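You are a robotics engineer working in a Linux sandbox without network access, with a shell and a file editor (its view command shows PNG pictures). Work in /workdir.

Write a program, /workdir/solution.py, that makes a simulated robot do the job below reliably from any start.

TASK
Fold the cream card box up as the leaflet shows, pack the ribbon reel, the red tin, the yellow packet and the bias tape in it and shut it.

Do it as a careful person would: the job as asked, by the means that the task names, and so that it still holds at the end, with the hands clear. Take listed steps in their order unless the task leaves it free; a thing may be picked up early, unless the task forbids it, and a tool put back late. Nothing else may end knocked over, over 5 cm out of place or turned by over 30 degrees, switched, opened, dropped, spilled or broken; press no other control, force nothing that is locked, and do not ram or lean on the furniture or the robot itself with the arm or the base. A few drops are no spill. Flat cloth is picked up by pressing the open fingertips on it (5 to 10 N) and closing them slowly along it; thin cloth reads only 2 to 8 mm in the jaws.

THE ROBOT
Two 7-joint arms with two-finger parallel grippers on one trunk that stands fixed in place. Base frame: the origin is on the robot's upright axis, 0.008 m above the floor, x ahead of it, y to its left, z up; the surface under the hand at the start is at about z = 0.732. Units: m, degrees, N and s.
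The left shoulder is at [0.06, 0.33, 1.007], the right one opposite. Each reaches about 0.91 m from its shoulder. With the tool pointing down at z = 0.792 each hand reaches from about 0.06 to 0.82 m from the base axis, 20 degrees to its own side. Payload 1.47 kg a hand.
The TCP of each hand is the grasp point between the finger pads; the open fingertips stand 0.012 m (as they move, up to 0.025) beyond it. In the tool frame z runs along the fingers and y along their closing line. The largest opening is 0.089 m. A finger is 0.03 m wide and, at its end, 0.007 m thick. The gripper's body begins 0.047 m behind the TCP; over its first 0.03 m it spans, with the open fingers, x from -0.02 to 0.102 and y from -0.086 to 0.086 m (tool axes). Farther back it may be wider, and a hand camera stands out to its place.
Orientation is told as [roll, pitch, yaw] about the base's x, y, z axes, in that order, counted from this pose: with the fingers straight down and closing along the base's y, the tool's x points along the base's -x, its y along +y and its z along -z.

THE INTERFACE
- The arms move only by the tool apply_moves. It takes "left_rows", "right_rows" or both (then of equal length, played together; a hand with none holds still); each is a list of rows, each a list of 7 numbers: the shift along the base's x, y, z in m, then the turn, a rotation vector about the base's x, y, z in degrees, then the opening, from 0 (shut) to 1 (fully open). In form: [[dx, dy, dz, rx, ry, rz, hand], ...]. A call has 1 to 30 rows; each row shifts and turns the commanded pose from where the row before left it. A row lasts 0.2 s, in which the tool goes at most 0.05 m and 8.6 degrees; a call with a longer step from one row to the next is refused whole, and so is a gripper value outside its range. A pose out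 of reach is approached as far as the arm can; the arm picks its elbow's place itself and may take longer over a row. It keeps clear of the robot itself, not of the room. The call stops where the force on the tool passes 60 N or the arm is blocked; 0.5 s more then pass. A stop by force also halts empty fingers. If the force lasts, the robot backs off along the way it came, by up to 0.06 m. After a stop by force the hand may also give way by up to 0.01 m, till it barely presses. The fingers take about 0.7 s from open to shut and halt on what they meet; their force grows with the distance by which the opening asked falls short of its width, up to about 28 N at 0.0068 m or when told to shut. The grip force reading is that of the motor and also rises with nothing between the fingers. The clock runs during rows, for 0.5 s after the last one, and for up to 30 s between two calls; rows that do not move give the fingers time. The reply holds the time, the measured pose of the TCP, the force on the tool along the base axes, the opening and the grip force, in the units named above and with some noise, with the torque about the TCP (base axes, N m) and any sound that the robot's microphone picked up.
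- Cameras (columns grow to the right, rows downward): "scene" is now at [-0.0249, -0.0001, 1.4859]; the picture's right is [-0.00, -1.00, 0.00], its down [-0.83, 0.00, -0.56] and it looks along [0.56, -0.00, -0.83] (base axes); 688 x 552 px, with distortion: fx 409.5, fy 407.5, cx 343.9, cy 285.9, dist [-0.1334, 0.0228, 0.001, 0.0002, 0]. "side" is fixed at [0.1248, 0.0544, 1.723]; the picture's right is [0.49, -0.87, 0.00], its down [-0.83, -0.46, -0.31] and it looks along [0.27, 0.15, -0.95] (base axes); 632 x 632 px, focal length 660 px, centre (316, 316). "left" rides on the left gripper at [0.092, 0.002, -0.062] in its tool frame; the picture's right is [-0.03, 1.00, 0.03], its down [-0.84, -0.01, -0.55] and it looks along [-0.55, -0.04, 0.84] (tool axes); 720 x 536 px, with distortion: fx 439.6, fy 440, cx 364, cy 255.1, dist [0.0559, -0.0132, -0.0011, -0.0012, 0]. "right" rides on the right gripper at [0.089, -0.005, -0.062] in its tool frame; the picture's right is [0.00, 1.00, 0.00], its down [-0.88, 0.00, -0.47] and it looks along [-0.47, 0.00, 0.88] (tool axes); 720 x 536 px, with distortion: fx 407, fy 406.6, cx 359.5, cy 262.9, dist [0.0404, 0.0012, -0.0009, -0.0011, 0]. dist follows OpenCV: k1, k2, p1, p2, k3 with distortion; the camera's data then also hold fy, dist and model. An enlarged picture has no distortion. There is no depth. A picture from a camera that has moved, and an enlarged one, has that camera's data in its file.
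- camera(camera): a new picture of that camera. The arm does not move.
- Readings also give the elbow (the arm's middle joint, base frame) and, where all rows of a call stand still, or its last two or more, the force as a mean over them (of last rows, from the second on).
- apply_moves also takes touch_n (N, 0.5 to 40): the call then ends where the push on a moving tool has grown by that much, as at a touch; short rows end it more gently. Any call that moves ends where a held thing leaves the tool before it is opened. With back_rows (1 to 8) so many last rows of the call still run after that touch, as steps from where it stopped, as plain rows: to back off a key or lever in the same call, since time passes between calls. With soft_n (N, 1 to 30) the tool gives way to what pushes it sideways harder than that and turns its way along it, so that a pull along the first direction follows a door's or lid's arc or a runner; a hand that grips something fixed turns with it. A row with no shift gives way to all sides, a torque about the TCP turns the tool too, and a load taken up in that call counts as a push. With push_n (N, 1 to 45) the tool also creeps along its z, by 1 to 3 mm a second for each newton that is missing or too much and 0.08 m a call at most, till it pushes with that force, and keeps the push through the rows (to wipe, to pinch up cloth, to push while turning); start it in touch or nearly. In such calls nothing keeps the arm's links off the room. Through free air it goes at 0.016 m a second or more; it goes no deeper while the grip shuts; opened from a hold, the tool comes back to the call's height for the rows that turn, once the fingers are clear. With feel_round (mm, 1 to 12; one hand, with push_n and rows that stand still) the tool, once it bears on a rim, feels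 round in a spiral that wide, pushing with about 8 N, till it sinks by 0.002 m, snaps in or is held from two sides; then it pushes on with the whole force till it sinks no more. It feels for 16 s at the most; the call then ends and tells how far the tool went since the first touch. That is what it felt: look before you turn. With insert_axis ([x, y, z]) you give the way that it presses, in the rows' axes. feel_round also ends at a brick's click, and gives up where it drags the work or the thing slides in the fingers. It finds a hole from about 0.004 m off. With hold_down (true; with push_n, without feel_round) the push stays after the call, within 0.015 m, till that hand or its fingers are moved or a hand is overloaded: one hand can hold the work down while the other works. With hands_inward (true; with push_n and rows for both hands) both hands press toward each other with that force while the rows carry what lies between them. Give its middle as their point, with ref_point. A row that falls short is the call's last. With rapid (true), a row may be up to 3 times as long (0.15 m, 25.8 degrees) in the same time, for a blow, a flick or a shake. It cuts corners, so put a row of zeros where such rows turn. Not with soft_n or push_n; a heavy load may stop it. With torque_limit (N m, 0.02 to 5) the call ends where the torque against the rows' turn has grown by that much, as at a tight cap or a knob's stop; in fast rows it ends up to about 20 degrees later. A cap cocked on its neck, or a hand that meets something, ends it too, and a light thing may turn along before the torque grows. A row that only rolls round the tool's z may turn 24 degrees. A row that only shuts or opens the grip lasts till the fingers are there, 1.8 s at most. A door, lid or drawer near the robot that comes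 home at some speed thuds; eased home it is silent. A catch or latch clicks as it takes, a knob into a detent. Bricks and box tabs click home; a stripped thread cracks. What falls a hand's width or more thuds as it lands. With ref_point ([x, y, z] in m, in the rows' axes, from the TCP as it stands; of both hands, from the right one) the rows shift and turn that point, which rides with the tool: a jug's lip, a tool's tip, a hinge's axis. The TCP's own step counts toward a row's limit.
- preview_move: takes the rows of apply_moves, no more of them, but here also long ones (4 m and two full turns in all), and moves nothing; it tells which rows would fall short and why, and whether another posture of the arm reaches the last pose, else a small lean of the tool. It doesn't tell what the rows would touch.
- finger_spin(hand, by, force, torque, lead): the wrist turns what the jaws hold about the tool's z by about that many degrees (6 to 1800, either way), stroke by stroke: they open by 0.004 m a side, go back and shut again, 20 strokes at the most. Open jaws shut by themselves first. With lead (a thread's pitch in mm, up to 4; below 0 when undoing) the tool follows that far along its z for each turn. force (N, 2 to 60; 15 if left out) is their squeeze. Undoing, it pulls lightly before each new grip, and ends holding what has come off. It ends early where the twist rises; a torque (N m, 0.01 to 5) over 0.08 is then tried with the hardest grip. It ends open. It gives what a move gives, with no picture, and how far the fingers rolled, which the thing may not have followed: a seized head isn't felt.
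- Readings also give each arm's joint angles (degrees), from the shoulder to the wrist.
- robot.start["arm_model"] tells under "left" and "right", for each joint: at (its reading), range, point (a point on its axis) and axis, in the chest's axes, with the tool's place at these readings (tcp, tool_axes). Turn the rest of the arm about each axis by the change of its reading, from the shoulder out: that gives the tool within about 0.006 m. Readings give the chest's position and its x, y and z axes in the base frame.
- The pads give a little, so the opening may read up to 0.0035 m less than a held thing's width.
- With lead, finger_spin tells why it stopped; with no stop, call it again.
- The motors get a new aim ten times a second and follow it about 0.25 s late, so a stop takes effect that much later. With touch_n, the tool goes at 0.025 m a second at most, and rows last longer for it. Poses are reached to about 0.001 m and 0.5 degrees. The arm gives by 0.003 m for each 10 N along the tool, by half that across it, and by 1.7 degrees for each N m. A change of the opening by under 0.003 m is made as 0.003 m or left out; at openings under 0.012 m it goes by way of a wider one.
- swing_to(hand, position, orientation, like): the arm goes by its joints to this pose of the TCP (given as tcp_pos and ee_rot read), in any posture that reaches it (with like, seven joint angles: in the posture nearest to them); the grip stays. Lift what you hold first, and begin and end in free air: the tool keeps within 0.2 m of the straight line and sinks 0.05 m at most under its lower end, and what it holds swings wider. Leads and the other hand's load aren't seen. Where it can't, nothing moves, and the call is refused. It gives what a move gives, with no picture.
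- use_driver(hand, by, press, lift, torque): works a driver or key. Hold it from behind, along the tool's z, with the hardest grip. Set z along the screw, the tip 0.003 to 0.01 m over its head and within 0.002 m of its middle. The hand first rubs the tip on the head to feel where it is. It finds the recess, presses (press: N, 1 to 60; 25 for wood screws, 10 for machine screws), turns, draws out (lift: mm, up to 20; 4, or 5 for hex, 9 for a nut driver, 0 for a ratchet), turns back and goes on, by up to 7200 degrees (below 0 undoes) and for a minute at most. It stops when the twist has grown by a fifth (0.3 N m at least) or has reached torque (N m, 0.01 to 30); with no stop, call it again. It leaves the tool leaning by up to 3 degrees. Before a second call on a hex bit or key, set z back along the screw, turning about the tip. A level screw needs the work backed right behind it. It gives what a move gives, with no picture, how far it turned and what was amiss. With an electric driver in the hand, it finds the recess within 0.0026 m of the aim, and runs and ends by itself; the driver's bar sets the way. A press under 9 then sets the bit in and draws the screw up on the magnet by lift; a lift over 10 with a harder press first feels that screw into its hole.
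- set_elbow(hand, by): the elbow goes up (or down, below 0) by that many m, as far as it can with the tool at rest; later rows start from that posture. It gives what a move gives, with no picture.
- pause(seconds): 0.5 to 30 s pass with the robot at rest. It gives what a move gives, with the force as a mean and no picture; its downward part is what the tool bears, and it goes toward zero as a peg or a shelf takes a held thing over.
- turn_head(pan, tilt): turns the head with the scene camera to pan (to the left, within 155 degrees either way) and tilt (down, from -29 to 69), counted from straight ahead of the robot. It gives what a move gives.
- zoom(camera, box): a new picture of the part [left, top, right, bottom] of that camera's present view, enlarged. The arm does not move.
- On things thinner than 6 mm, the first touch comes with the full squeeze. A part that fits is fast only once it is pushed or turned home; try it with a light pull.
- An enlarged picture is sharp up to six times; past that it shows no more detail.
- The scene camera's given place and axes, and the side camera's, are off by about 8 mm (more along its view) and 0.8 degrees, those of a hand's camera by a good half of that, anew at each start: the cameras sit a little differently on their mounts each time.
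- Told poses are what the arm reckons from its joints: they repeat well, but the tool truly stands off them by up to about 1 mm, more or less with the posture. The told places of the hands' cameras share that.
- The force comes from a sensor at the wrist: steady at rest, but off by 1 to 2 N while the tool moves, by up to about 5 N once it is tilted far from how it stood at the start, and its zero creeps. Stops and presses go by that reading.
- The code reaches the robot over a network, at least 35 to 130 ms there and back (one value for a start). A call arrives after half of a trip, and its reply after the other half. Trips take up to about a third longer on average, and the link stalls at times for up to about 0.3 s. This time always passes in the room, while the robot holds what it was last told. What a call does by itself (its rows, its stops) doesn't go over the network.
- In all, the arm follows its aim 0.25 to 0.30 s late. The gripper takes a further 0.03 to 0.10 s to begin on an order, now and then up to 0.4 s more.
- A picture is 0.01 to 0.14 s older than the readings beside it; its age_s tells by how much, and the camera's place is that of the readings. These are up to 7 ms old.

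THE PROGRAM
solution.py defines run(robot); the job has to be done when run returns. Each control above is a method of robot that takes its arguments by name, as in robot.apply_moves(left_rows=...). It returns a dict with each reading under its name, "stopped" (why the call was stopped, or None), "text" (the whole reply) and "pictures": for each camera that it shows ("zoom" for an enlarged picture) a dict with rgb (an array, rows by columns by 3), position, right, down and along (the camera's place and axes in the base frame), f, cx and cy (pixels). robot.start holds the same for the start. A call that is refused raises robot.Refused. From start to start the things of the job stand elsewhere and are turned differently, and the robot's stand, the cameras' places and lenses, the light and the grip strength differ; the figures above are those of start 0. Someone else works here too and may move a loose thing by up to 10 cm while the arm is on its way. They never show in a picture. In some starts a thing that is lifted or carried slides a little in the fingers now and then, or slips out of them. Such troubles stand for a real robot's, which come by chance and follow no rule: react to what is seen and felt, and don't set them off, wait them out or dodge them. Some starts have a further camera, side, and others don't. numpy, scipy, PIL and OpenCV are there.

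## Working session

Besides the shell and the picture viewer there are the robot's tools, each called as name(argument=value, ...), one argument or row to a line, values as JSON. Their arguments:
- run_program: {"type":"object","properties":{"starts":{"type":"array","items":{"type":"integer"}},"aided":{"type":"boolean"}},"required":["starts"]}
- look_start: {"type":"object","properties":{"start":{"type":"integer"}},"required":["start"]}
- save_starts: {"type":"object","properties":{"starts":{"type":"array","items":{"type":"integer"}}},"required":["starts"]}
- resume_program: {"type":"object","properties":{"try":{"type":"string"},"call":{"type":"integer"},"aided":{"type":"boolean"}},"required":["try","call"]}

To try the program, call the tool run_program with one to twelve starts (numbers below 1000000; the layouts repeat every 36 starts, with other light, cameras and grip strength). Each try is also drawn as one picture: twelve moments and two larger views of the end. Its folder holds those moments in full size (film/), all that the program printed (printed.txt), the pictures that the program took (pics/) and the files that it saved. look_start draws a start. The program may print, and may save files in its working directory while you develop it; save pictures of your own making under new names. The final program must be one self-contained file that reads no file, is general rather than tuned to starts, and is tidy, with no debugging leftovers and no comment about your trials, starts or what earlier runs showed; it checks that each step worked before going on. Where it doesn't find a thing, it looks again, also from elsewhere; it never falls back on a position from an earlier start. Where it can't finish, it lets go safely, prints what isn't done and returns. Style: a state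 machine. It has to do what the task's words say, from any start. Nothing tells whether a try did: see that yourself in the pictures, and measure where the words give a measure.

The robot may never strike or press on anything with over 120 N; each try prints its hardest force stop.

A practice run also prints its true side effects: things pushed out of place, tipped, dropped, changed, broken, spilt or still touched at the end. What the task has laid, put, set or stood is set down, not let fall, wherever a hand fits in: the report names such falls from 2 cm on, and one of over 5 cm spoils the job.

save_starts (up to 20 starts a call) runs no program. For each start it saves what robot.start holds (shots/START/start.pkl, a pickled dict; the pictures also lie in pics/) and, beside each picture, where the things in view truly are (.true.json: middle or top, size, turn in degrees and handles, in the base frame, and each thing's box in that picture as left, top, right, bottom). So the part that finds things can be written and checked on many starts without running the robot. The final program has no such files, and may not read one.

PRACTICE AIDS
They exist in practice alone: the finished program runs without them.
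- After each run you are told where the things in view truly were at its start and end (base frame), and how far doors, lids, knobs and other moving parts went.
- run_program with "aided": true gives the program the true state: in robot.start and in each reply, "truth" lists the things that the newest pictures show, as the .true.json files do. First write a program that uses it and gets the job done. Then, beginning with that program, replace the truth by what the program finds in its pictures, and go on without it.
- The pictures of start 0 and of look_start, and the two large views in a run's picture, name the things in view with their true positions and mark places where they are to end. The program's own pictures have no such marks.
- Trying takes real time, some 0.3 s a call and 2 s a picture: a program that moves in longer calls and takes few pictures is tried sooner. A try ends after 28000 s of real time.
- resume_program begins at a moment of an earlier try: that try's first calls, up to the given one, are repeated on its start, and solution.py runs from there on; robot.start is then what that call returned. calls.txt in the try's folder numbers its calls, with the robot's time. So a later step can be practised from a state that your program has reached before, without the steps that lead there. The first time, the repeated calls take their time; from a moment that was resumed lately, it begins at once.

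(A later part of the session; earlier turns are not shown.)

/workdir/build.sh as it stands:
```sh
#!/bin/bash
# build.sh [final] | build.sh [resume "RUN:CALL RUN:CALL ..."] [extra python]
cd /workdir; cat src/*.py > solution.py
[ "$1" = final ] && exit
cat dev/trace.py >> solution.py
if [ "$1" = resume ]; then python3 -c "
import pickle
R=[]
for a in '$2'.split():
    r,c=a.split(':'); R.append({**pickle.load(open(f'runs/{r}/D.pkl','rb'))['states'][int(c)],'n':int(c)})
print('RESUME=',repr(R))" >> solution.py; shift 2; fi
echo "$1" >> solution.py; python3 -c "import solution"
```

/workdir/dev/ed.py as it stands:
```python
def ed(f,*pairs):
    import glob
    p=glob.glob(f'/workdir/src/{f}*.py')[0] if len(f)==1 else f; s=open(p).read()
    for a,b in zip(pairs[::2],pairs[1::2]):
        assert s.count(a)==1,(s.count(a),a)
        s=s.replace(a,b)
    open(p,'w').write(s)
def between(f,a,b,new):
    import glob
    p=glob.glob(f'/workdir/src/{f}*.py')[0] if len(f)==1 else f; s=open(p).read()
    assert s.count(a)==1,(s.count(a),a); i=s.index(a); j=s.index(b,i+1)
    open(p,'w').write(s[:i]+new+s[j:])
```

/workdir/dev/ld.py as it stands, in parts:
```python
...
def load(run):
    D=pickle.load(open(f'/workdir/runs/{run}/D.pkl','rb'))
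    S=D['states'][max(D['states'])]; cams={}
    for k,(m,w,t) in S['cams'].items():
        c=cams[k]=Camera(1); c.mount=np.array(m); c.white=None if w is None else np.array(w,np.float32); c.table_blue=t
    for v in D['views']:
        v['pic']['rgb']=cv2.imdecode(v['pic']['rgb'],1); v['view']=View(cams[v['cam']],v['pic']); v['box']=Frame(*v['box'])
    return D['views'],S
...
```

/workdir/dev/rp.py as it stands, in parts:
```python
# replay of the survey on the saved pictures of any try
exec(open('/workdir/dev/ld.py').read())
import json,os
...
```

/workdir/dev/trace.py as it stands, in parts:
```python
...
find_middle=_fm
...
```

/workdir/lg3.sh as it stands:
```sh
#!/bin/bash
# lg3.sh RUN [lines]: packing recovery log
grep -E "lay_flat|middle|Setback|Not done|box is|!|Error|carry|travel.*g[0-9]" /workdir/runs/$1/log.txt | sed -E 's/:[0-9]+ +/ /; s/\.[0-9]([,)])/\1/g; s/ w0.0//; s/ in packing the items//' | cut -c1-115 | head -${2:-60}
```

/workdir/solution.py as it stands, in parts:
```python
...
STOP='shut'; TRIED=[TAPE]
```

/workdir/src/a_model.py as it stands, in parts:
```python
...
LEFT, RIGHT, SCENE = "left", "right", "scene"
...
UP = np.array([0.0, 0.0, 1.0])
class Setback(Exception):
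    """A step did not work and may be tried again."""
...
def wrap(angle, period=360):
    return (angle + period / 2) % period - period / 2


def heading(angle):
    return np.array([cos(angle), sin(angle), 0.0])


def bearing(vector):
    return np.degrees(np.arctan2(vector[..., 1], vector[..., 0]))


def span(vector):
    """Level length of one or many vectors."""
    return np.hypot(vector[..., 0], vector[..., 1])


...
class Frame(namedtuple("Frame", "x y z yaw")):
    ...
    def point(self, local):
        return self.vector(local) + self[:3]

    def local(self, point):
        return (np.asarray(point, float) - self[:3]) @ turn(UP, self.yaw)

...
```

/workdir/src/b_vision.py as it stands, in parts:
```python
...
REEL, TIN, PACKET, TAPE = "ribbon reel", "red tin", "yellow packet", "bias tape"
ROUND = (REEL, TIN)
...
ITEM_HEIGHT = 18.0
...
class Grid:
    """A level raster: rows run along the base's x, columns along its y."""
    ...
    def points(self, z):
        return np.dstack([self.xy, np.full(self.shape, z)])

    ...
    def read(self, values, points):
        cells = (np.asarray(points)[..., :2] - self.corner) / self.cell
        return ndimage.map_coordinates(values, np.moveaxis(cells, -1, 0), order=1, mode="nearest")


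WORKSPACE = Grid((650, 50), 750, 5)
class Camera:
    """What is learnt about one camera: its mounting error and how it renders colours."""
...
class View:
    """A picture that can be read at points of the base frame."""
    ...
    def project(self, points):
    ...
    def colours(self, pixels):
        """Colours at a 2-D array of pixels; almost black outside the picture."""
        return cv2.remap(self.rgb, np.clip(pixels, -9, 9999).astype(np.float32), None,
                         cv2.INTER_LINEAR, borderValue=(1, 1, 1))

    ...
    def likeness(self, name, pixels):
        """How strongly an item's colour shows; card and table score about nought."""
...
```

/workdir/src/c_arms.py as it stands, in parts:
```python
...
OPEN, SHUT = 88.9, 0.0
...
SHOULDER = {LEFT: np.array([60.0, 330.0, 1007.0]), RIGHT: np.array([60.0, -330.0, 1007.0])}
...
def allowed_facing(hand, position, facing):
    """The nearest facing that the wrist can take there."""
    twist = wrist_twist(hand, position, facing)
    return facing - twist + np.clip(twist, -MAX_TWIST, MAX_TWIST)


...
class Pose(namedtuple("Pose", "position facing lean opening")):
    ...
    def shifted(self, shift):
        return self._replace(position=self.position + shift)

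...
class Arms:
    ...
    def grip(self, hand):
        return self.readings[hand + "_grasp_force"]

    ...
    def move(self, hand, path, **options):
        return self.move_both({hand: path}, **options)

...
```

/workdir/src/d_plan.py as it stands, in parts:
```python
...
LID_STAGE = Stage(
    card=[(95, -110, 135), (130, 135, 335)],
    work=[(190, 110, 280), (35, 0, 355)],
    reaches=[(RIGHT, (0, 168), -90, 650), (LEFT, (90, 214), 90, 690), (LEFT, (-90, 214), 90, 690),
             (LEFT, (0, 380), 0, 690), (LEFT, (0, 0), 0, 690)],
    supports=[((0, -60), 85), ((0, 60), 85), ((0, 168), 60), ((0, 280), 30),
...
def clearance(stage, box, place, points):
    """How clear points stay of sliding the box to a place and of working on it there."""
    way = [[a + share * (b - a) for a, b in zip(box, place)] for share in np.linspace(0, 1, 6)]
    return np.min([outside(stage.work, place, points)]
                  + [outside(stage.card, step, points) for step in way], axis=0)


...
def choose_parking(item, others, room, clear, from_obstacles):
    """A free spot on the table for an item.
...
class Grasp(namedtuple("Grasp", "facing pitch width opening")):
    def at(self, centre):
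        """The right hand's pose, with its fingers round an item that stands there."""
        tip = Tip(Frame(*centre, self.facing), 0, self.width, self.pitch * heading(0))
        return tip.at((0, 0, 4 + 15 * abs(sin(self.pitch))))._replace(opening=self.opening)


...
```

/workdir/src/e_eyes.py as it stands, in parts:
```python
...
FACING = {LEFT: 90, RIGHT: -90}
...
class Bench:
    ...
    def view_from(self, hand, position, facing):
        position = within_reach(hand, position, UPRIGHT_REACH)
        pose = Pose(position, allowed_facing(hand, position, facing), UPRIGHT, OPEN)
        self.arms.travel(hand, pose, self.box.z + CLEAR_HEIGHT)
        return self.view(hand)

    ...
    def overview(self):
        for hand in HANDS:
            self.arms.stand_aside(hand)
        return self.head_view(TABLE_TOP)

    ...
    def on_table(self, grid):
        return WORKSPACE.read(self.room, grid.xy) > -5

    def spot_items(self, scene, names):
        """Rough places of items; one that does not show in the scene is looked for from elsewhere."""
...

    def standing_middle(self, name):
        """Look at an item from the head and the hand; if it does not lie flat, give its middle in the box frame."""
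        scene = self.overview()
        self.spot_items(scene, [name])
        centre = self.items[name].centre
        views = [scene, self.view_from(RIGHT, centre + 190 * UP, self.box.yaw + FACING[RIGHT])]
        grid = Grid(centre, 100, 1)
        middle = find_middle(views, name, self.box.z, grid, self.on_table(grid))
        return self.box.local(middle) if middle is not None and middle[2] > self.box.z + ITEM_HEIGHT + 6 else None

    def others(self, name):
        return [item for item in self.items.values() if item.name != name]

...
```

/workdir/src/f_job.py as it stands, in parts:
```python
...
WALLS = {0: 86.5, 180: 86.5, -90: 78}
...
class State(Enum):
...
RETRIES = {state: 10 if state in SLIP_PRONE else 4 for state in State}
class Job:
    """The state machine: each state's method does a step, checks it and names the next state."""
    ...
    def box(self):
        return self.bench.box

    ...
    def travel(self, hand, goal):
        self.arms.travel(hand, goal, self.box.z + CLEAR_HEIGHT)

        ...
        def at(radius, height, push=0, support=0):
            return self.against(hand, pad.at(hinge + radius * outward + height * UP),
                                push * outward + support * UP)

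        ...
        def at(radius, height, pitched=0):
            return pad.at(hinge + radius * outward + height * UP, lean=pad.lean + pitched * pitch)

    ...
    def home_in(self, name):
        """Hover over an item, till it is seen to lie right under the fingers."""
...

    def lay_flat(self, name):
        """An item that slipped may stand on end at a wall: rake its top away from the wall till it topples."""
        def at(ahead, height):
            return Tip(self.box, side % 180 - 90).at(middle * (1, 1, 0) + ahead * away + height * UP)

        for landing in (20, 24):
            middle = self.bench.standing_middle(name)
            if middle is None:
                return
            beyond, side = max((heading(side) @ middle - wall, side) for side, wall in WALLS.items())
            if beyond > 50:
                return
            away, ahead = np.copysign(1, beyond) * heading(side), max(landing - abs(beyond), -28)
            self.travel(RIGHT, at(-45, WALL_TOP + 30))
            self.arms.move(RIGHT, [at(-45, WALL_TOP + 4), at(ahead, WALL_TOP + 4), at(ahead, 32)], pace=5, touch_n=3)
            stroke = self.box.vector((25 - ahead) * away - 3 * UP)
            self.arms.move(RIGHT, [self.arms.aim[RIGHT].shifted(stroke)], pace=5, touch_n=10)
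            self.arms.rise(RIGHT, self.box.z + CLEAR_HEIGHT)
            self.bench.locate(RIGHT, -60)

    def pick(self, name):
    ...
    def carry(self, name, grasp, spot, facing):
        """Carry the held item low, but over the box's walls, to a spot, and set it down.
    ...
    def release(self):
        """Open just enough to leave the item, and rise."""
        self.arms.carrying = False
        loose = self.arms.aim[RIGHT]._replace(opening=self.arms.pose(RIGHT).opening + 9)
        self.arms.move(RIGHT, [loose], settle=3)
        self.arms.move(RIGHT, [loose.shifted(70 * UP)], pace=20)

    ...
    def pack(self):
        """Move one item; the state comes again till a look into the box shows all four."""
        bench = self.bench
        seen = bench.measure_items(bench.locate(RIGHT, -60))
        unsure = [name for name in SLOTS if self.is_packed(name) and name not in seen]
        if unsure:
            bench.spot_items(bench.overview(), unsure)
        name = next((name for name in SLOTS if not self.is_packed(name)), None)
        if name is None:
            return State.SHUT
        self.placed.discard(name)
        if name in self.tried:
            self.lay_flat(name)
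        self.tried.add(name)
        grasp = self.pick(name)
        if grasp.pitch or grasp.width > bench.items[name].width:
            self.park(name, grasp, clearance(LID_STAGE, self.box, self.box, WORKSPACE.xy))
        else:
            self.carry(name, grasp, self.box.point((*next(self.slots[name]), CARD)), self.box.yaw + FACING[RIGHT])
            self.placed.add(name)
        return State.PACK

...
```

resume_program(
  try="158_start1109",
  call=441,
  aided=true,
)

```text
start 1109: the program ran to its end; ended at 1310 s after 305 calls; force stops 0; side effects: none; picture: runs/160_start1109/film.png
truly, at the start (base frame, m): cream card box middle [0.409, 0.264, 0.746], turned -11.0 degrees; ribbon reel middle [0.372, -0.101, 0.754], turned -133.0 degrees; cream card box inside top [0.409, 0.266, 0.748], turned -11.0 degrees; red tin middle [0.337, 0.011, 0.753], turned -45.0 degrees; yellow packet middle [0.539, -0.013, 0.753], turned 15.0 degrees; bias tape middle [0.529, -0.127, 0.754], turned -68.0 degrees; cream card box right side middle [0.52, 0.243, 0.746], turned to -0.0 degrees (shut 90.0, open 0.0); cream card box right front ear middle [0.5, 0.137, 0.746], turned to -0.0 degrees (shut 90.0, open 0.0); cream card box right back ear middle [0.54, 0.349, 0.746], turned to 0.0 degrees (shut 90.0, open 0.0); cream card box front wall middle [0.389, 0.157, 0.746], turned to -0.0 degrees (shut 90.0, open 0.0); cream card box back wall middle [0.429, 0.37, 0.746], turned to -0.0 degrees (shut 90.0, open 0.0); cream card box wall top middle [0.383, 0.128, 0.746], turned to -0.0 degrees (shut 90.0, open 0.0); leaflet middle [0.727, 0.262, 0.877], turned -78.0 degrees; cream card box left side middle [0.298, 0.285, 0.746], turned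 to -0.0 degrees (shut 90.0, open 0.0); cream card box inner wall middle [0.378, 0.099, 0.746], turned to -0.0 degrees (shut 90.0, open 0.0); cream card box left front ear middle [0.278, 0.179, 0.746], turned to -0.0 degrees (shut 90.0, open 0.0)
truly, at the end (base frame, m): cream card box middle [0.478, 0.354, 0.746], turned -5.0 degrees; ribbon reel middle [0.511, 0.379, 0.757], turned -153.0 degrees; cream card box inside top [0.478, 0.356, 0.748], turned -5.0 degrees; red tin middle [0.445, 0.392, 0.756], turned -95.0 degrees; yellow packet middle [0.515, 0.314, 0.756], turned -95.0 degrees; bias tape middle [0.477, 0.297, 0.784], turned -95.0 degrees; cream card box left lid wing middle [0.411, 0.519, 0.853], turned to 90.0 degrees (shut 90.0, open 0.0); cream card box wall top middle [0.471, 0.276, 0.799], turned to 84.9 degrees (shut 90.0, open 0.0); cream card box lid flap middle [0.498, 0.571, 0.919], turned to 47.1 degrees (shut 90.0, open 0.0); cream card box front wall middle [0.471, 0.273, 0.773], turned to 89.5 degrees (shut 90.0, open 0.0); cream card box inner wall middle [0.472, 0.28, 0.774], turned to 94.3 degrees (shut 90.0, open 0.0); cream card box lid middle [0.494, 0.526, 0.838], turned to 13.3 degrees (shut 90.0, open 0.0); cream card box left side middle [0.392, 0.362, 0.773], turned to 90.1 degrees (shut 90.0, open 0.0); cream card box right side middle [0.565, 0.346, 0.773], turned to 89.6 degrees (shut 90.0, open 0.0); cream card box left back ear middle [0.428, 0.437, 0.773], turned to 90.7 degrees (shut 90.0, open 0.0); leaflet middle [0.727, 0.262, 0.877], turned -78.0 degrees
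truly, parts that move: cream card box right side turns from 90 (shut) to 0 (open) degrees: -0 at the start, -0 to 89.6 on the way, 89.6 at the end; cream card box right front ear turns from 90 (shut) to 0 (open) degrees: -0 at the start, -0 to 89.6 on the way, 89.6 at the end; cream card box right back ear turns from 90 (shut) to 0 (open) degrees: 0 at the start, 0 to 91.4 on the way, 91.2 at the end; cream card box front wall turns from 90 (shut) to 0 (open) degrees: -0 at the start, -0 to 89.5 on the way, 89.5 at the end; cream card box back wall turns from 90 (shut) to 0 (open) degrees: -0 at the start, -0 to 39.9 on the way, 37.4 at the end; cream card box wall top turns from 90 (shut) to 0 (open) degrees: -0 at the start, -0 to 84.9 on the way, 84.9 at the end; cream card box left side turns from 90 (shut) to 0 (open) degrees: -0 at the start, -0 to 90.1 on the way, 90.1 at the end; cream card box inner wall turns from 90 (shut) to 0 (open) degrees: -0 at the start, -0 to 94.3 on the way, 94.3 at the end
```

```bash
cd /workdir && ./lg3.sh $(ls runs | tail -1) 50
```

```text
  # middle bias tape 2,-62,53 true ('3,-58,39', 66)
453 lay_flat r(1,-57,61) F(0,0,0) box(0,30,0,0) !touch
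454 lay_flat r(2,-35,62) F(-0,-0,6) box(-0,51,0,0)
  # middle bias tape 2,-63,55 true ('4,-58,39', 66)
470 lay_flat r(0,-52,61) F(-0,0,0) box(0,36,-0,0) !touch
471 lay_flat r(1,-37,61) F(-0,-0,5) box(1,50,-0,0)
Setback: the bias tape cannot be seen from close by.
  # middle bias tape 4,-66,62 true ('4,-58,39', 66)
518 lay_flat r(3,-58,62) F(0,0,0) box(1,29,-0,0) !touch
519 lay_flat r(4,-40,62) F(-0,-0,6) box(0,45,-0,0)
  # middle bias tape 3,-67,62 true ('3,-59,39', 66)
535 lay_flat r(4,-75,61) F(0,0,0) box(-1,16,-0,0) !touch
536 lay_flat r(4,-62,61) F(-0,-0,5) box(-0,27,-0,0)
578 travel r(40,-51,72) w80.2 F(-0,0,7) g2.5 box(6,0,-0,0)
Setback: the bias tape cannot be seen from close by.
  # middle bias tape 3,-67,63 true ('4,-58,39', 66)
597 lay_flat r(2,-73,61) F(-0,0,0) B=38 box(0,19,-0,0) !touch
598 lay_flat r(2,-56,60) F(-0,-0,4) box(-1,34,-0,0)
  # middle bias tape 3,-67,63 true ('4,-59,39', 66)
614 lay_flat r(2,-80,61) F(-0,0,0) box(-0,11,-0,0) !touch
615 lay_flat r(2,-68,60) F(-0,-0,4) box(-0,22,-0,0)
Setback: the bias tape is not in the fingers.
  # middle bias tape 5,-67,63 true ('5,-58,39', 66)
667 lay_flat r(2,-70,61) F(-0,0,0) box(-0,22,-0,0) !touch
668 lay_flat r(4,-54,60) F(-0,-0,5) box(-0,35,-0,0)
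  # middle bias tape 4,-67,63 true ('5,-58,39', 66)
684 lay_flat r(4,-61,60) F(-0,0,0) box(-2,29,0,0) !touch
685 lay_flat r(4,-57,61) F(-0,0,3) box(-3,32,-0,0) !!right hand out of reach, approached as far as the arm can: row
686 rise r(3,-59,81) F(-0,0,0) box(-3,32,0,0) !!right hand out of reach, approached as far as the arm can: row 2 (r
Setback: the right hand could not get there.
688 let_go r(2,-68,139) F(-0,-0,1) !!right hand out of reach, approached as far as the arm can: row 4 (row 4: the a
Setback: the right hand could not get there.
690 let_go r(1,-77,177) F(-0,0,0) !!right hand out of reach, approached as far as the arm can: row 3 (row 3: the ar
Setback: the right hand could not get there.
713 pick r(40,-40,52) w46.9 F(-0,0,1) box(1,-11,-1,0) !touch
Setback: the fingers met something beside the yellow packet.
  # middle bias tape 5,-68,64 true ('6,-57,39', 65)
736 lay_flat r(3,-76,59) F(-0,0,1) box(2,15,-0,0) !!right hand out of reach, approached as far as the arm can: row 
737 lay_flat r(1,-72,59) F(-0,0,2) box(2,18,-0,0) !!right hand out of reach, approached as far as the arm can: row 
738 rise r(1,-74,82) F(-0,0,0) !!right hand out of reach, approached as far as the arm can: row 2 (row 2: the arm i
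Setback: the right hand could not get there.
740 let_go r(-0,-81,120) F(-0,0,0) !!right hand out of reach, approached as far as the arm can: row 3 (row 3: joint
Setback: the right hand could not get there.
742 let_go r(-1,-89,158) F(-0,0,0) !!right hand out of reach, approached as far as the arm can: row 3 (row 3: joint
Setback: the right hand could not get there.
744 let_go r(-2,-101,195) F(-0,0,0) !!right hand out of reach, approached as far as the arm can: row 3 (row 3: join
Setback: the right hand could not get there.
Not done: packing the items; shutting the lid.
```

```bash
cd /workdir; sed -n '/^def choose_parking/,/^class Grasp/p' src/d_plan.py; grep -n "HAND_RADIUS =\|UPRIGHT_REACH =" src/*.py; sed -n '/def pick/,/def carry/p;/def park/,/def is_packed/p' src/f_job.py
```

```text
def choose_parking(item, others, room, clear, from_obstacles):
    """A free spot on the table for an item.

    clear tells each cell's distance from the box's way, from_obstacles that from what the hand could meet.
    """
    cells = WORKSPACE.points(item.centre[2])
    distance = span(cells - SHOULDER[RIGHT])
    fault = np.maximum(item.length / 2 + 25 - clear, 0) + 3 * np.maximum(60 - room, 0)
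    fault += abs(distance - np.clip(distance, MIN_REACH, UPRIGHT_REACH - 20))
    fault += np.maximum(HAND_RADIUS - from_obstacles, 0)
    for other in others:
        fault += np.maximum((item.length + other.length) / 2 + 35 - span(cells - other.centre), 0)
    cost = 20 * fault + span(cells - item.centre)
    return cells[np.unravel_index(cost.argmin(), cost.shape)]


class Grasp(namedtuple("Grasp", "facing pitch width opening")):
src/d_plan.py:26:MIN_REACH, UPRIGHT_REACH = 270, 670
src/d_plan.py:27:HAND_RADIUS = 120
    def pick(self, name):
        grasp = self.home_in(name)
        low = grasp.at(self.bench.items[name].centre)
        if self.arms.move(RIGHT, [low], pace=5, touch_n=7):
            self.shunned[name] += [grasp.facing, grasp.facing + 180]
            raise Setback(f"the fingers met something beside the {name}")
        # Packets would crush in a hard grip, and the jaws make small steps only from wider open.
        for opening in grasp.width - np.arange(4, 15, 1.5):
            self.arms.move(RIGHT, [low._replace(opening=opening + slack) for slack in (4, 4, 4, 0)], settle=3)
            if self.arms.grip(RIGHT) > (8 if name in ROUND else 3.5):
                self.arms.carrying = True
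                self.shunned[name].clear()
                return grasp
        self.arms.move(RIGHT, [low], settle=2)
        raise Setback(f"the {name} is not in the fingers")

    def carry(self, name, grasp, spot, facing):
    def park(self, name, grasp, clear):
        """Set the held item down on a free spot, turned so that it is easy to take again."""
        bench, item = self.bench, self.bench.items[name]
        spot = choose_parking(item, bench.others(name), bench.room, clear, bench.from_obstacles)
        spin = 0 if name in ROUND else wrap(bearing(spot - SHOULDER[RIGHT]) - 90 - item.yaw, 180)
        self.carry(name, grasp, spot, allowed_facing(RIGHT, spot, grasp.facing + spin))

    def is_packed(self, name):
```

```bash
cd /workdir && cat > /tmp/e.py <<'EOF'
exec(open('/workdir/dev/ed.py').read())
ed('d','"facing pitch width opening")):','"facing pitch width opening height", defaults=(4,))):','(0, 0, 4 + 15 *','(0, 0, self.height + 15 *')
between('e','    def standing_middle','    def others','''    def middle_of(self, name):
        """An item's middle in the box frame, as the head and the right hand see it together, or None."""
        scene = self.overview()
        self.spot_items(scene, [name])
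        centre = self.items[name].centre
        views = [scene, self.view_from(RIGHT, centre + 190 * UP, self.box.yaw + FACING[RIGHT])]
        grid = Grid(centre, 100, 1)
        middle = find_middle(views, name, self.box.z, grid, self.on_table(grid))
        return None if middle is None else self.box.local(middle)

''')
between('f','    def lay_flat','    def carry(','''    def pick(self, name):
        grasp = self.home_in(name)
        self.take(name, grasp, grasp.width - 4, grasp.width - 15)
        return grasp

    def take(self, name, grasp, widest, narrowest):
        """Come down round an item and shut the fingers step by step till they hold it."""
        low = grasp.at(self.bench.items[name].centre)
        if self.arms.move(RIGHT, [low], pace=5, touch_n=7):
            self.shunned[name] += [grasp.facing, grasp.facing + 180]
            raise Setback(f"the fingers met something beside the {name}")
        # Packets would crush in a hard grip, and the jaws make small steps only from wider open.
        for opening in np.arange(widest, narrowest, -1.5):
            self.arms.move(RIGHT, [low._replace(opening=opening + slack) for slack in (4, 4, 4, 0)], settle=3)
            if self.arms.grip(RIGHT) > (8 if name in ROUND else 3.5):
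                self.arms.carrying = True
                self.shunned[name].clear()
                return
        self.arms.move(RIGHT, [low], settle=2)
        raise Setback(f"the {name} is not in the fingers")

''')
between('f','    def park(','    def is_packed','''    def parking_spot(self, name, clear=None):
        """A free spot on the table, clear of the box's way or else of its present place."""
        bench = self.bench
        if clear is None:
            clear = clearance(LID_STAGE, self.box, self.box, WORKSPACE.xy)
        return choose_parking(bench.items[name], bench.others(name), bench.room, clear, bench.from_obstacles)

    def park(self, name, grasp, clear=None):
        """Set the held item down on a free spot, turned so that it is easy to take again."""
        spot, yaw = self.parking_spot(name, clear), self.bench.items[name].yaw
        spin = 0 if name in ROUND else wrap(bearing(spot - SHOULDER[RIGHT]) - 90 - yaw, 180)
        self.carry(name, grasp, spot, allowed_facing(RIGHT, spot, grasp.facing + spin))

    def lay_flat(self, name):
        """If an item has fallen upright against a wall, take it by its flanks and tip it over on the table."""
        middle = self.bench.middle_of(name)
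        if middle is None or middle[2] < ITEM_HEIGHT + 6:
            return
        beyond, side = max((heading(side) @ middle - wall, side) for side, wall in WALLS.items())
        if abs(beyond) > 35:
            return
        away = side + 180 * (beyond < 0)
        centre = self.box.point(middle * (1, 1, 0) + max(0, 23 - abs(beyond)) * heading(away))
        item = self.bench.items[name] = self.bench.items[name]._replace(centre=centre)
        space = 2 * (62 - abs(middle @ heading(side + 90))) if beyond < 0 else OPEN
        opening = np.clip(space, item.width + 12, item.length + 18)
        grasp = Grasp(allowed_facing(RIGHT, centre, self.box.yaw + away), 0, item.width, opening, ITEM_HEIGHT + 5)
        self.travel(RIGHT, grasp.at(centre + 60 * UP))
        self.take(name, grasp, opening - 8, 12)
        spot = self.parking_spot(name)
        self.carry(name, grasp._replace(pitch=-35, height=15), spot, bearing(spot - SHOULDER[RIGHT]))

''')
ed('f','self.park(name, grasp, clearance(LID_STAGE, self.box, self.box, WORKSPACE.xy))','self.park(name, grasp)')
EOF
python3 /tmp/e.py; sed -i 's/lay_flat|middle/take.* g[0-9]|middle/' lg3.sh; ./build.sh resume "158_start1109:441" "STOP='shut'; TRIED=[TAPE]; RETRIES[State.PACK]=3"
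```

```text
(no output)
```

resume_program(
  try="158_start1109",
  call=441,
  aided=true,
)

```text
start 1109: the program ran to its end; ended at 983 s after 62 calls; force stops 0; side effects: none; picture: runs/161_start1109/film.png
truly, at the start (base frame, m): cream card box middle [0.409, 0.264, 0.746], turned -11.0 degrees; ribbon reel middle [0.372, -0.101, 0.754], turned -133.0 degrees; cream card box inside top [0.409, 0.266, 0.748], turned -11.0 degrees; red tin middle [0.337, 0.011, 0.753], turned -45.0 degrees; yellow packet middle [0.539, -0.013, 0.753], turned 15.0 degrees; bias tape middle [0.529, -0.127, 0.754], turned -68.0 degrees; cream card box right side middle [0.52, 0.243, 0.746], turned to -0.0 degrees (shut 90.0, open 0.0); cream card box right front ear middle [0.5, 0.137, 0.746], turned to -0.0 degrees (shut 90.0, open 0.0); cream card box right back ear middle [0.54, 0.349, 0.746], turned to 0.0 degrees (shut 90.0, open 0.0); cream card box front wall middle [0.389, 0.157, 0.746], turned to -0.0 degrees (shut 90.0, open 0.0); cream card box back wall middle [0.429, 0.37, 0.746], turned to -0.0 degrees (shut 90.0, open 0.0); cream card box wall top middle [0.383, 0.128, 0.746], turned to -0.0 degrees (shut 90.0, open 0.0); leaflet middle [0.727, 0.262, 0.877], turned -78.0 degrees; cream card box left side middle [0.298, 0.285, 0.746], turned to -0.0 degrees (shut 90.0, open 0.0); cream card box inner wall middle [0.378, 0.099, 0.746], turned to -0.0 degrees (shut 90.0, open 0.0); cream card box left front ear middle [0.278, 0.179, 0.746], turned to -0.0 degrees (shut 90.0, open 0.0)
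truly, at the end (base frame, m): cream card box middle [0.447, 0.036, 0.746], turned -5.0 degrees; ribbon reel middle [0.48, 0.064, 0.757], turned -153.0 degrees; cream card box inside top [0.447, 0.037, 0.748], turned -5.0 degrees; red tin middle [0.415, 0.078, 0.756], turned -95.0 degrees; yellow packet middle [0.484, 0.001, 0.756], turned -95.0 degrees; bias tape middle [0.407, 0.012, 0.757], turned 85.0 degrees; cream card box wall top middle [0.439, -0.043, 0.799], turned to 84.9 degrees (shut 90.0, open 0.0); cream card box inner wall middle [0.44, -0.039, 0.774], turned to 94.3 degrees (shut 90.0, open 0.0); cream card box front wall middle [0.439, -0.046, 0.773], turned to 89.5 degrees (shut 90.0, open 0.0); cream card box right side middle [0.533, 0.028, 0.773], turned to 89.6 degrees (shut 90.0, open 0.0); cream card box left side middle [0.361, 0.044, 0.773], turned to 90.1 degrees (shut 90.0, open 0.0); cream card box right back ear middle [0.511, 0.107, 0.773], turned to 91.4 degrees (shut 90.0, open 0.0); cream card box left back ear middle [0.397, 0.118, 0.773], turned to 90.9 degrees (shut 90.0, open 0.0); cream card box back wall middle [0.456, 0.137, 0.763], turned to 39.7 degrees (shut 90.0, open 0.0); cream card box right lid wing middle [0.542, 0.181, 0.857], turned to 93.0 degrees (shut 90.0, open 0.0); cream card box left lid wing middle [0.38, 0.196, 0.857], turned to 90.0 degrees (shut 90.0, open 0.0)
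truly, parts that move: cream card box right side turns from 90 (shut) to 0 (open) degrees: -0 at the start, -0 to 89.6 on the way, 89.6 at the end; cream card box right front ear turns from 90 (shut) to 0 (open) degrees: -0 at the start, -0 to 89.6 on the way, 89.6 at the end; cream card box right back ear turns from 90 (shut) to 0 (open) degrees: 0 at the start, 0 to 91.4 on the way, 91.4 at the end; cream card box front wall turns from 90 (shut) to 0 (open) degrees: -0 at the start, -0 to 89.5 on the way, 89.5 at the end; cream card box back wall turns from 90 (shut) to 0 (open) degrees: -0 at the start, -0 to 39.9 on the way, 39.7 at the end; cream card box wall top turns from 90 (shut) to 0 (open) degrees: -0 at the start, -0 to 84.9 on the way, 84.9 at the end; cream card box left side turns from 90 (shut) to 0 (open) degrees: -0 at the start, -0 to 90.1 on the way, 90.1 at the end; cream card box inner wall turns from 90 (shut) to 0 (open) degrees: -0 at the start, -0 to 94.3 on the way, 94.3 at the end
```

```bash
cd /workdir && ./lg3.sh $(ls runs | tail -1) 40
```

```text
  # middle bias tape 2,-62,52 true ('3,-58,39', 66)
484 take r(0,-57,23) w34.3 F(0,0,0) g1.5
485 take r(0,-57,23) w34.3 F(0,0,0) g4.5
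486 carry r(9,-171,55) w34.3 F(0,0,0) g5.2
487 carry r(9,-171,20) w34.3 F(-0,0,0) g5.1
497 take r(-3,-181,4) w34.3 F(-0,0,0) g9.6
498 carry r(-39,-26,76) w34.3 F(-0,0,0) g9.4
499 carry r(-39,-26,7) w34.3 F(-0,0,1) g9.4 box(-1,0,-0,0) !touch
The box is folded, packed and shut.
```

```bash
cd /workdir && sed -i 's/pitch=-35, height=15/pitch=-35, height=12/' src/f_job.py && cat > dev/droprim.py <<'EOF'
_c=Job.carry
def _carry(self,name,grasp,spot,facing):
    if DROPS.get(name) and self.state is State.PACK and span(self.box.local(spot))<70:
        u,v,f=DROPS[name].pop(0); a=self.arms; s=a.aim[RIGHT]; self.setbacks[State.PACK]=0
        g=grasp._replace(facing=self.box.yaw+f,opening=s.opening).at(self.box.point((u,v,0)))
        a.move(RIGHT,[s.shifted(72*UP)]*2+[g.shifted(72*UP)],pace=20,settle=1); self.release()
        raise Setback('TEST let go %s at %d,%d'%(name,u,v))
    _c(self,name,grasp,spot,facing)
Job.carry=_carry; STOP='shut'; RETRIES[State.PACK]=4
EOF
./build.sh resume "156_start1101:329" "$(cat dev/droprim.py)
DROPS={REEL:[(10,-68,-90),(-81,-10,-90)],TIN:[(-20,-69,-90),(0,-87,-90)],PACKET:[(20,-69,-90),(81,-30,0)],TAPE:[(-30,-70,-90),(0,-86,-90),(-82,-25,0)]}"; sed -i 's/|carry|/|/' lg3.sh
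```

```text
(no output)
```

resume_program(
  try="156_start1101",
  call=329,
  aided=true,
)

```text
start 1101: the program ran to its end; ended at 800 s after 137 calls; force stops 1, the hardest at 88 N; side effects: notion ribbon was dropped, not set down; ribbon reel was let fall 6 cm into its place; picture: runs/162_start1101/film.png
truly, at the start (base frame, m): cream card box middle [0.576, 0.167, 0.738], turned 8.0 degrees; ribbon reel middle [0.377, -0.109, 0.746], turned -82.0 degrees; cream card box inside top [0.576, 0.168, 0.74], turned 8.0 degrees; red tin middle [0.591, -0.174, 0.745], turned -18.0 degrees; yellow packet middle [0.375, 0.031, 0.744], turned -92.0 degrees; bias tape middle [0.446, -0.031, 0.746], turned 94.0 degrees; cream card box left back ear middle [0.45, 0.258, 0.738], turned to 0.0 degrees (shut 90.0, open 0.0); cream card box back wall middle [0.562, 0.274, 0.738], turned to -0.0 degrees (shut 90.0, open 0.0); cream card box left side middle [0.464, 0.152, 0.738], turned to -0.0 degrees (shut 90.0, open 0.0); cream card box left lid wing middle [0.446, 0.366, 0.738], turned to 0.0 degrees (shut 90.0, open 0.0); cream card box lid middle [0.548, 0.376, 0.738], turned to -0.0 degrees (shut 90.0, open 0.0); cream card box right back ear middle [0.674, 0.288, 0.738], turned to 0.0 degrees (shut 90.0, open 0.0); cream card box left front ear middle [0.478, 0.045, 0.738], turned to -0.0 degrees (shut 90.0, open 0.0); cream card box right lid wing middle [0.649, 0.393, 0.738], turned to 0.0 degrees (shut 90.0, open 0.0); cream card box lid flap middle [0.535, 0.473, 0.738], turned to 0.0 degrees (shut 90.0, open 0.0); cream card box front wall middle [0.591, 0.059, 0.738], turned to -0.0 degrees (shut 90.0, open 0.0)
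truly, at the end (base frame, m): cream card box middle [0.509, -0.016, 0.738], turned 4.0 degrees; ribbon reel middle [0.522, -0.044, 0.749], turned 159.0 degrees; cream card box inside top [0.509, -0.014, 0.74], turned 4.0 degrees; red tin middle [0.591, -0.174, 0.745], turned -18.0 degrees; yellow packet middle [0.415, -0.189, 0.744], turned -69.0 degrees; bias tape middle [0.51, -0.22, 0.746], turned 104.0 degrees; cream card box wall top middle [0.515, -0.094, 0.792], turned to 83.2 degrees (shut 90.0, open 0.0); cream card box front wall middle [0.515, -0.098, 0.765], turned to 89.5 degrees (shut 90.0, open 0.0); cream card box inner wall middle [0.515, -0.091, 0.766], turned to 96.0 degrees (shut 90.0, open 0.0); cream card box left front ear middle [0.458, -0.098, 0.765], turned to 89.6 degrees (shut 90.0, open 0.0); cream card box right front ear middle [0.572, -0.09, 0.765], turned to 89.6 degrees (shut 90.0, open 0.0); cream card box left side middle [0.423, -0.022, 0.765], turned to 89.5 degrees (shut 90.0, open 0.0); cream card box right side middle [0.596, -0.01, 0.765], turned to 89.9 degrees (shut 90.0, open 0.0); cream card box left back ear middle [0.446, 0.058, 0.765], turned to 90.2 degrees (shut 90.0, open 0.0); cream card box right back ear middle [0.561, 0.066, 0.765], turned to 90.3 degrees (shut 90.0, open 0.0); cream card box lid flap middle [0.487, 0.293, 0.738], turned to 0.0 degrees (shut 90.0, open 0.0)
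truly, parts that move: cream card box left back ear turns from 90 (shut) to 0 (open) degrees: 0 at the start, -38.6 to 172 on the way, 90.2 at the end; cream card box back wall turns from 90 (shut) to 0 (open) degrees: -0 at the start, -0.1 to -0 on the way, 0 at the end; cream card box left side turns from 90 (shut) to 0 (open) degrees: -0 at the start, -0 to 149.4 on the way, 89.5 at the end; cream card box left lid wing turns from 90 (shut) to 0 (open) degrees: 0 at the start, 0 to 0.4 on the way, 0.4 at the end; cream card box lid turns from 90 (shut) to 0 (open) degrees: -0 at the start, -0.2 to 0.1 on the way, -0 at the end; cream card box right back ear turns from 90 (shut) to 0 (open) degrees: 0 at the start, -48.1 to 172 on the way, 90.3 at the end; cream card box left front ear turns from 90 (shut) to 0 (open) degrees: -0 at the start, -38.7 to 171.5 on the way, 89.6 at the end; cream card box right lid wing turns from 90 (shut) to 0 (open) degrees: 0 at the start, 0 to 0.3 on the way, 0.3 at the end
```

```bash
cd /workdir && ./lg3.sh $(ls runs | tail -1) 90 | sed -E 's/ F\([^)]*\)//' | cut -c1-90
```

```text
340 take r(-141,-81,3) w50.1 g17.1
Setback: TEST let go ribbon reel at 10,-68.
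Setback: cannot see the ribbon reel.
Setback: cannot see the ribbon reel.
Setback: cannot see the ribbon reel.
Setback: cannot see the ribbon reel.
Not done: packing the items; shutting the lid.
```

```bash
cd /workdir && grep -E "^==|Setback|!!" runs/156_start1101/log.txt | cut -c1-150; echo; grep -c "!!" runs/162_start1101/log.txt; head -22 runs/162_start1101/log.txt | cut -c1-140; paste <(sed -n '1,329p' runs/156_start1101/calls.txt) <(sed -n '1,329p' runs/162_start1101/calls.txt) | awk '{d=$6-$2; if ((d-p)^2>0.3) print $0; p=d}' | head
```

```text
== survey call 0 t 0.0
== place_blank call 40 t 60.0
== sides call 83 t 136.0
== back_ears call 127 t 224.8
Setback in folding in the back ears: forced.
== back_ears call 134 t 237.5
== front_ears call 163 t 300.2
== front_wall call 190 t 353.9
== inner_wall call 201 t 377.6
213 bear_on:1368  r(31.9,-66.2,30.1) w89.9 F(-1.2,11.6,37.8) T=87 I=94 !!heard: click, click
== place_tray call 217 t 422.7
== wings call 226 t 442.0
== flap call 267 t 529.4
== back_wall call 289 t 567.9
Setback in folding up the back wall and the lid: forced.
== back_wall call 302 t 590.6
== pack call 329 t 656.4
== pack call 345 t 685.0
== pack call 360 t 709.5
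== pack call 375 t 733.1
== pack call 390 t 756.2
== shut call 392 t 757.8
Setback in shutting the lid: forced.
== shut call 405 t 774.3

0
== pack call 329 t 661.7
330 travel:698  r(-0.8,-61.6,177.4) w88.8 F(-0.0,-0.4,0.1) Sr=90 Sl=90 EFr=90 EFl=90 EBr=90 EBl=90 F=90 T=83 I=96 box(0.8,1.9,-1.3,0.0)
331 travel:702  r(-0.3,-60.0,178.1) w88.8 F(-0.3,-0.4,-0.3)
332 view_from:883 camera
  # sight_box 509.6,-15.2,736.9,4.4 n141 share 0.76 doubt 1.1 err(-0.7,-0.8,-0.4)
  # items  reel(-140,-83|52x52 e1)
333 travel:698  r(-140.4,-82.1,118.1) w88.8 F(-0.3,-0.5,-0.1) box(-0.7,-0.8,-0.4,0.0)
334 travel:702  r(-141.1,-81.3,107.8) w88.8 F(0.2,-0.6,0.1)
335 view_from:883 camera
  # items  reel(-142,-83|52x52 e2) packet(-109,-165|60x38 e2)
336 travel:698  r(-141.5,-81.6,112.7) w75.9 F(-0.3,-0.6,-0.1)
337 travel:702  r(-142.2,-81.2,68.6) w75.9 F(-0.4,0.2,-0.5)
338 home_in:1572 camera
  # items  reel(-141,-83|52x52 e2) packet(-109,-164|60x38 e2)
339 take:1583  r(-141.5,-81.7,9.5) w75.9 F(-0.1,-0.6,-0.2)
340 take:1588  r(-141.5,-81.6,3.8) w50.1 F(-0.1,-0.6,0.2) g17.1
341 _carry:1863  r(10.3,-67.6,74.7) w50.1 F(-0.5,-0.2,-0.4) g17.4
342 release:1629  r(10.2,-67.6,76.3) w59.1 F(-0.4,-0.3,-0.4)
343 release:1630  r(10.0,-66.8,147.0) w59.1 F(-0.0,-0.5,-0.3)
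Setback in packing the items: TEST let go ribbon reel at 10,-68.
344 let_go:1132  l(-191.7,521.1,258.8) w0.0 F(0.5,-0.2,-0.2)
345 let_go:1132  r(10.1,-88.0,239.2) w59.1 F(0.1,-0.3,-0.3)
186 346.8 s apply_moves	186 351.1 s apply_moves
214 417.5 s apply_moves	214 419.6 s apply_moves
224 438.2 s apply_moves	224 441.5 s apply_moves
238 460.4 s apply_moves	238 464.7 s apply_moves
250 491.5 s apply_moves	250 494.9 s apply_moves
256 500.5 s apply_moves	256 505.1 s apply_moves
268 531.5 s apply_moves	268 535.1 s apply_moves
287 562.5 s apply_moves	287 565.3 s apply_moves
299 588.2 s swing_to	299 590.3 s swing_to
303 594.4 s apply_moves	303 597.6 s apply_moves
```

View /workdir/runs/162_start1101/film.png

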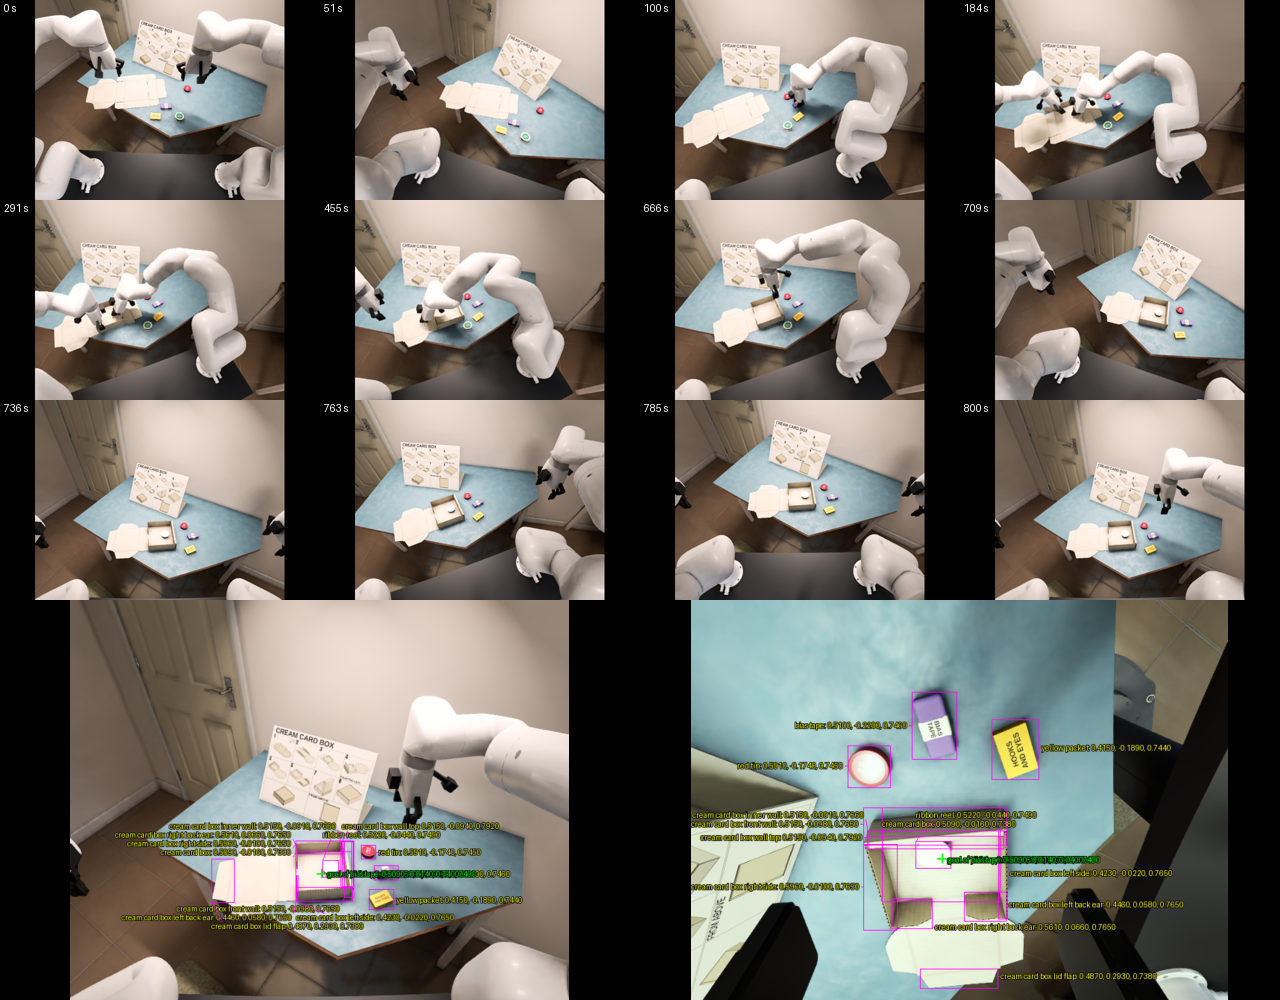

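```bash
cd /workdir; cat dev/ld.py; cat > /tmp/t.py <<'EOF'
exec(open('dev/ld.py').read())
import pickle
from PIL import Image
D=pickle.load(open('runs/162_start1101/D.pkl','rb')); S=list(D['states'].values())[0]; T=[]
for v in [v for v in D['views'] if v['n']>345 and (v['cam']=='right' or v['pic'].get('dist') is None)][:7]:
    c=Camera(1); m,w,t=S['cams'][v['cam']]; c.mount=np.array(m); c.white=np.array(w,np.float32); c.table_blue=t
    V=View(c,{**v['pic'],'rgb':cv2.imdecode(v['pic']['rgb'],1)}); g=Grid((522,-44),50,.5); px=V.project(g.points(740+18))
    s=V.likeness(REEL,px); print(v['n'],v['cam'],round(s.max(),2),(s>.15).sum()/4,round(ndimage.gaussian_filter(s,18).max(),2))
    T.append(np.vstack([np.clip(V.colours(px)-10,0,255),np.repeat(s[...,None]*280,3,2)])[:,::-1])
Image.fromarray(np.hstack(T).astype(np.uint8)).save('m.png')
EOF
python3 /tmp/t.py
```

```text
import sys,pickle,cv2,numpy as np
sys.path.insert(0,'/workdir')
import glob
src=''.join(open(f).read() for f in sorted(glob.glob('/workdir/src/*.py')))
exec(compile(src,'src','exec'))
np.set_printoptions(precision=1,suppress=True,linewidth=200)
def load(run):
    D=pickle.load(open(f'/workdir/runs/{run}/D.pkl','rb'))
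    S=D['states'][max(D['states'])]; cams={}
    for k,(m,w,t) in S['cams'].items():
        c=cams[k]=Camera(1); c.mount=np.array(m); c.white=None if w is None else np.array(w,np.float32); c.table_blue=t
    for v in D['views']:
        v['pic']['rgb']=cv2.imdecode(v['pic']['rgb'],1); v['view']=View(cams[v['cam']],v['pic']); v['box']=Frame(*v['box'])
    return D['views'],S
def relearn(V):
    first=True
    for v in V:
        if 'survey' not in v['where'] or v['n']>40: continue
        if v['cam']=='scene':
            if first: ahead = abs(WORKSPACE.xy - (560, 120)).max(-1) <= 260; v['view'].learn_colours(ahead,ahead); first=False
        else:
            fb=distance_from_blank(v['box']); v['view'].learn_colours(fb<-25,fb<90)
349 scene 0.22 32.0 0.03
351 right 0.23 30.0 0.02
356 scene 0.2 23.25 0.03
361 scene 0.17 9.75 0.02
366 scene 0.21 29.75 0.03
371 scene 0.17 8.25 0.02
373 right 0.08 0.0 0.0
```

View /workdir/m.png

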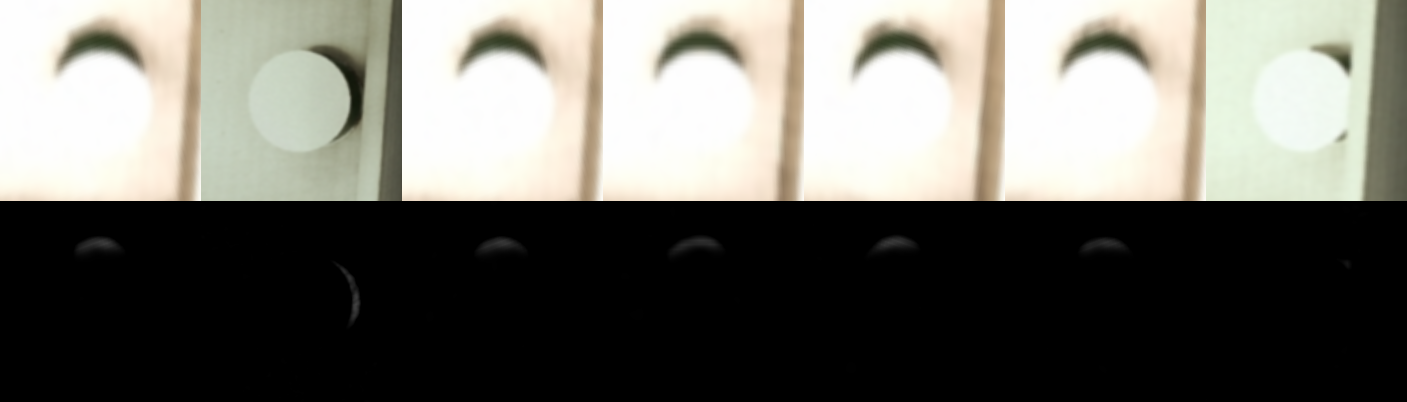

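```bash
cd /workdir && ./build.sh "$(cat dev/droprim.py)
DROPS={TIN:[(-20,-69,-90),(0,-87,-90),(-81,-10,-90)],PACKET:[(20,-69,-90),(81,-30,0),(0,-87,-90)],TAPE:[(-30,-70,-90),(0,-86,-90),(-82,-25,0)]}" && grep -n "height=12" solution.py
```

```text
1662:        self.carry(name, grasp._replace(pitch=-35, height=12), spot, bearing(spot - SHOULDER[RIGHT]))
```

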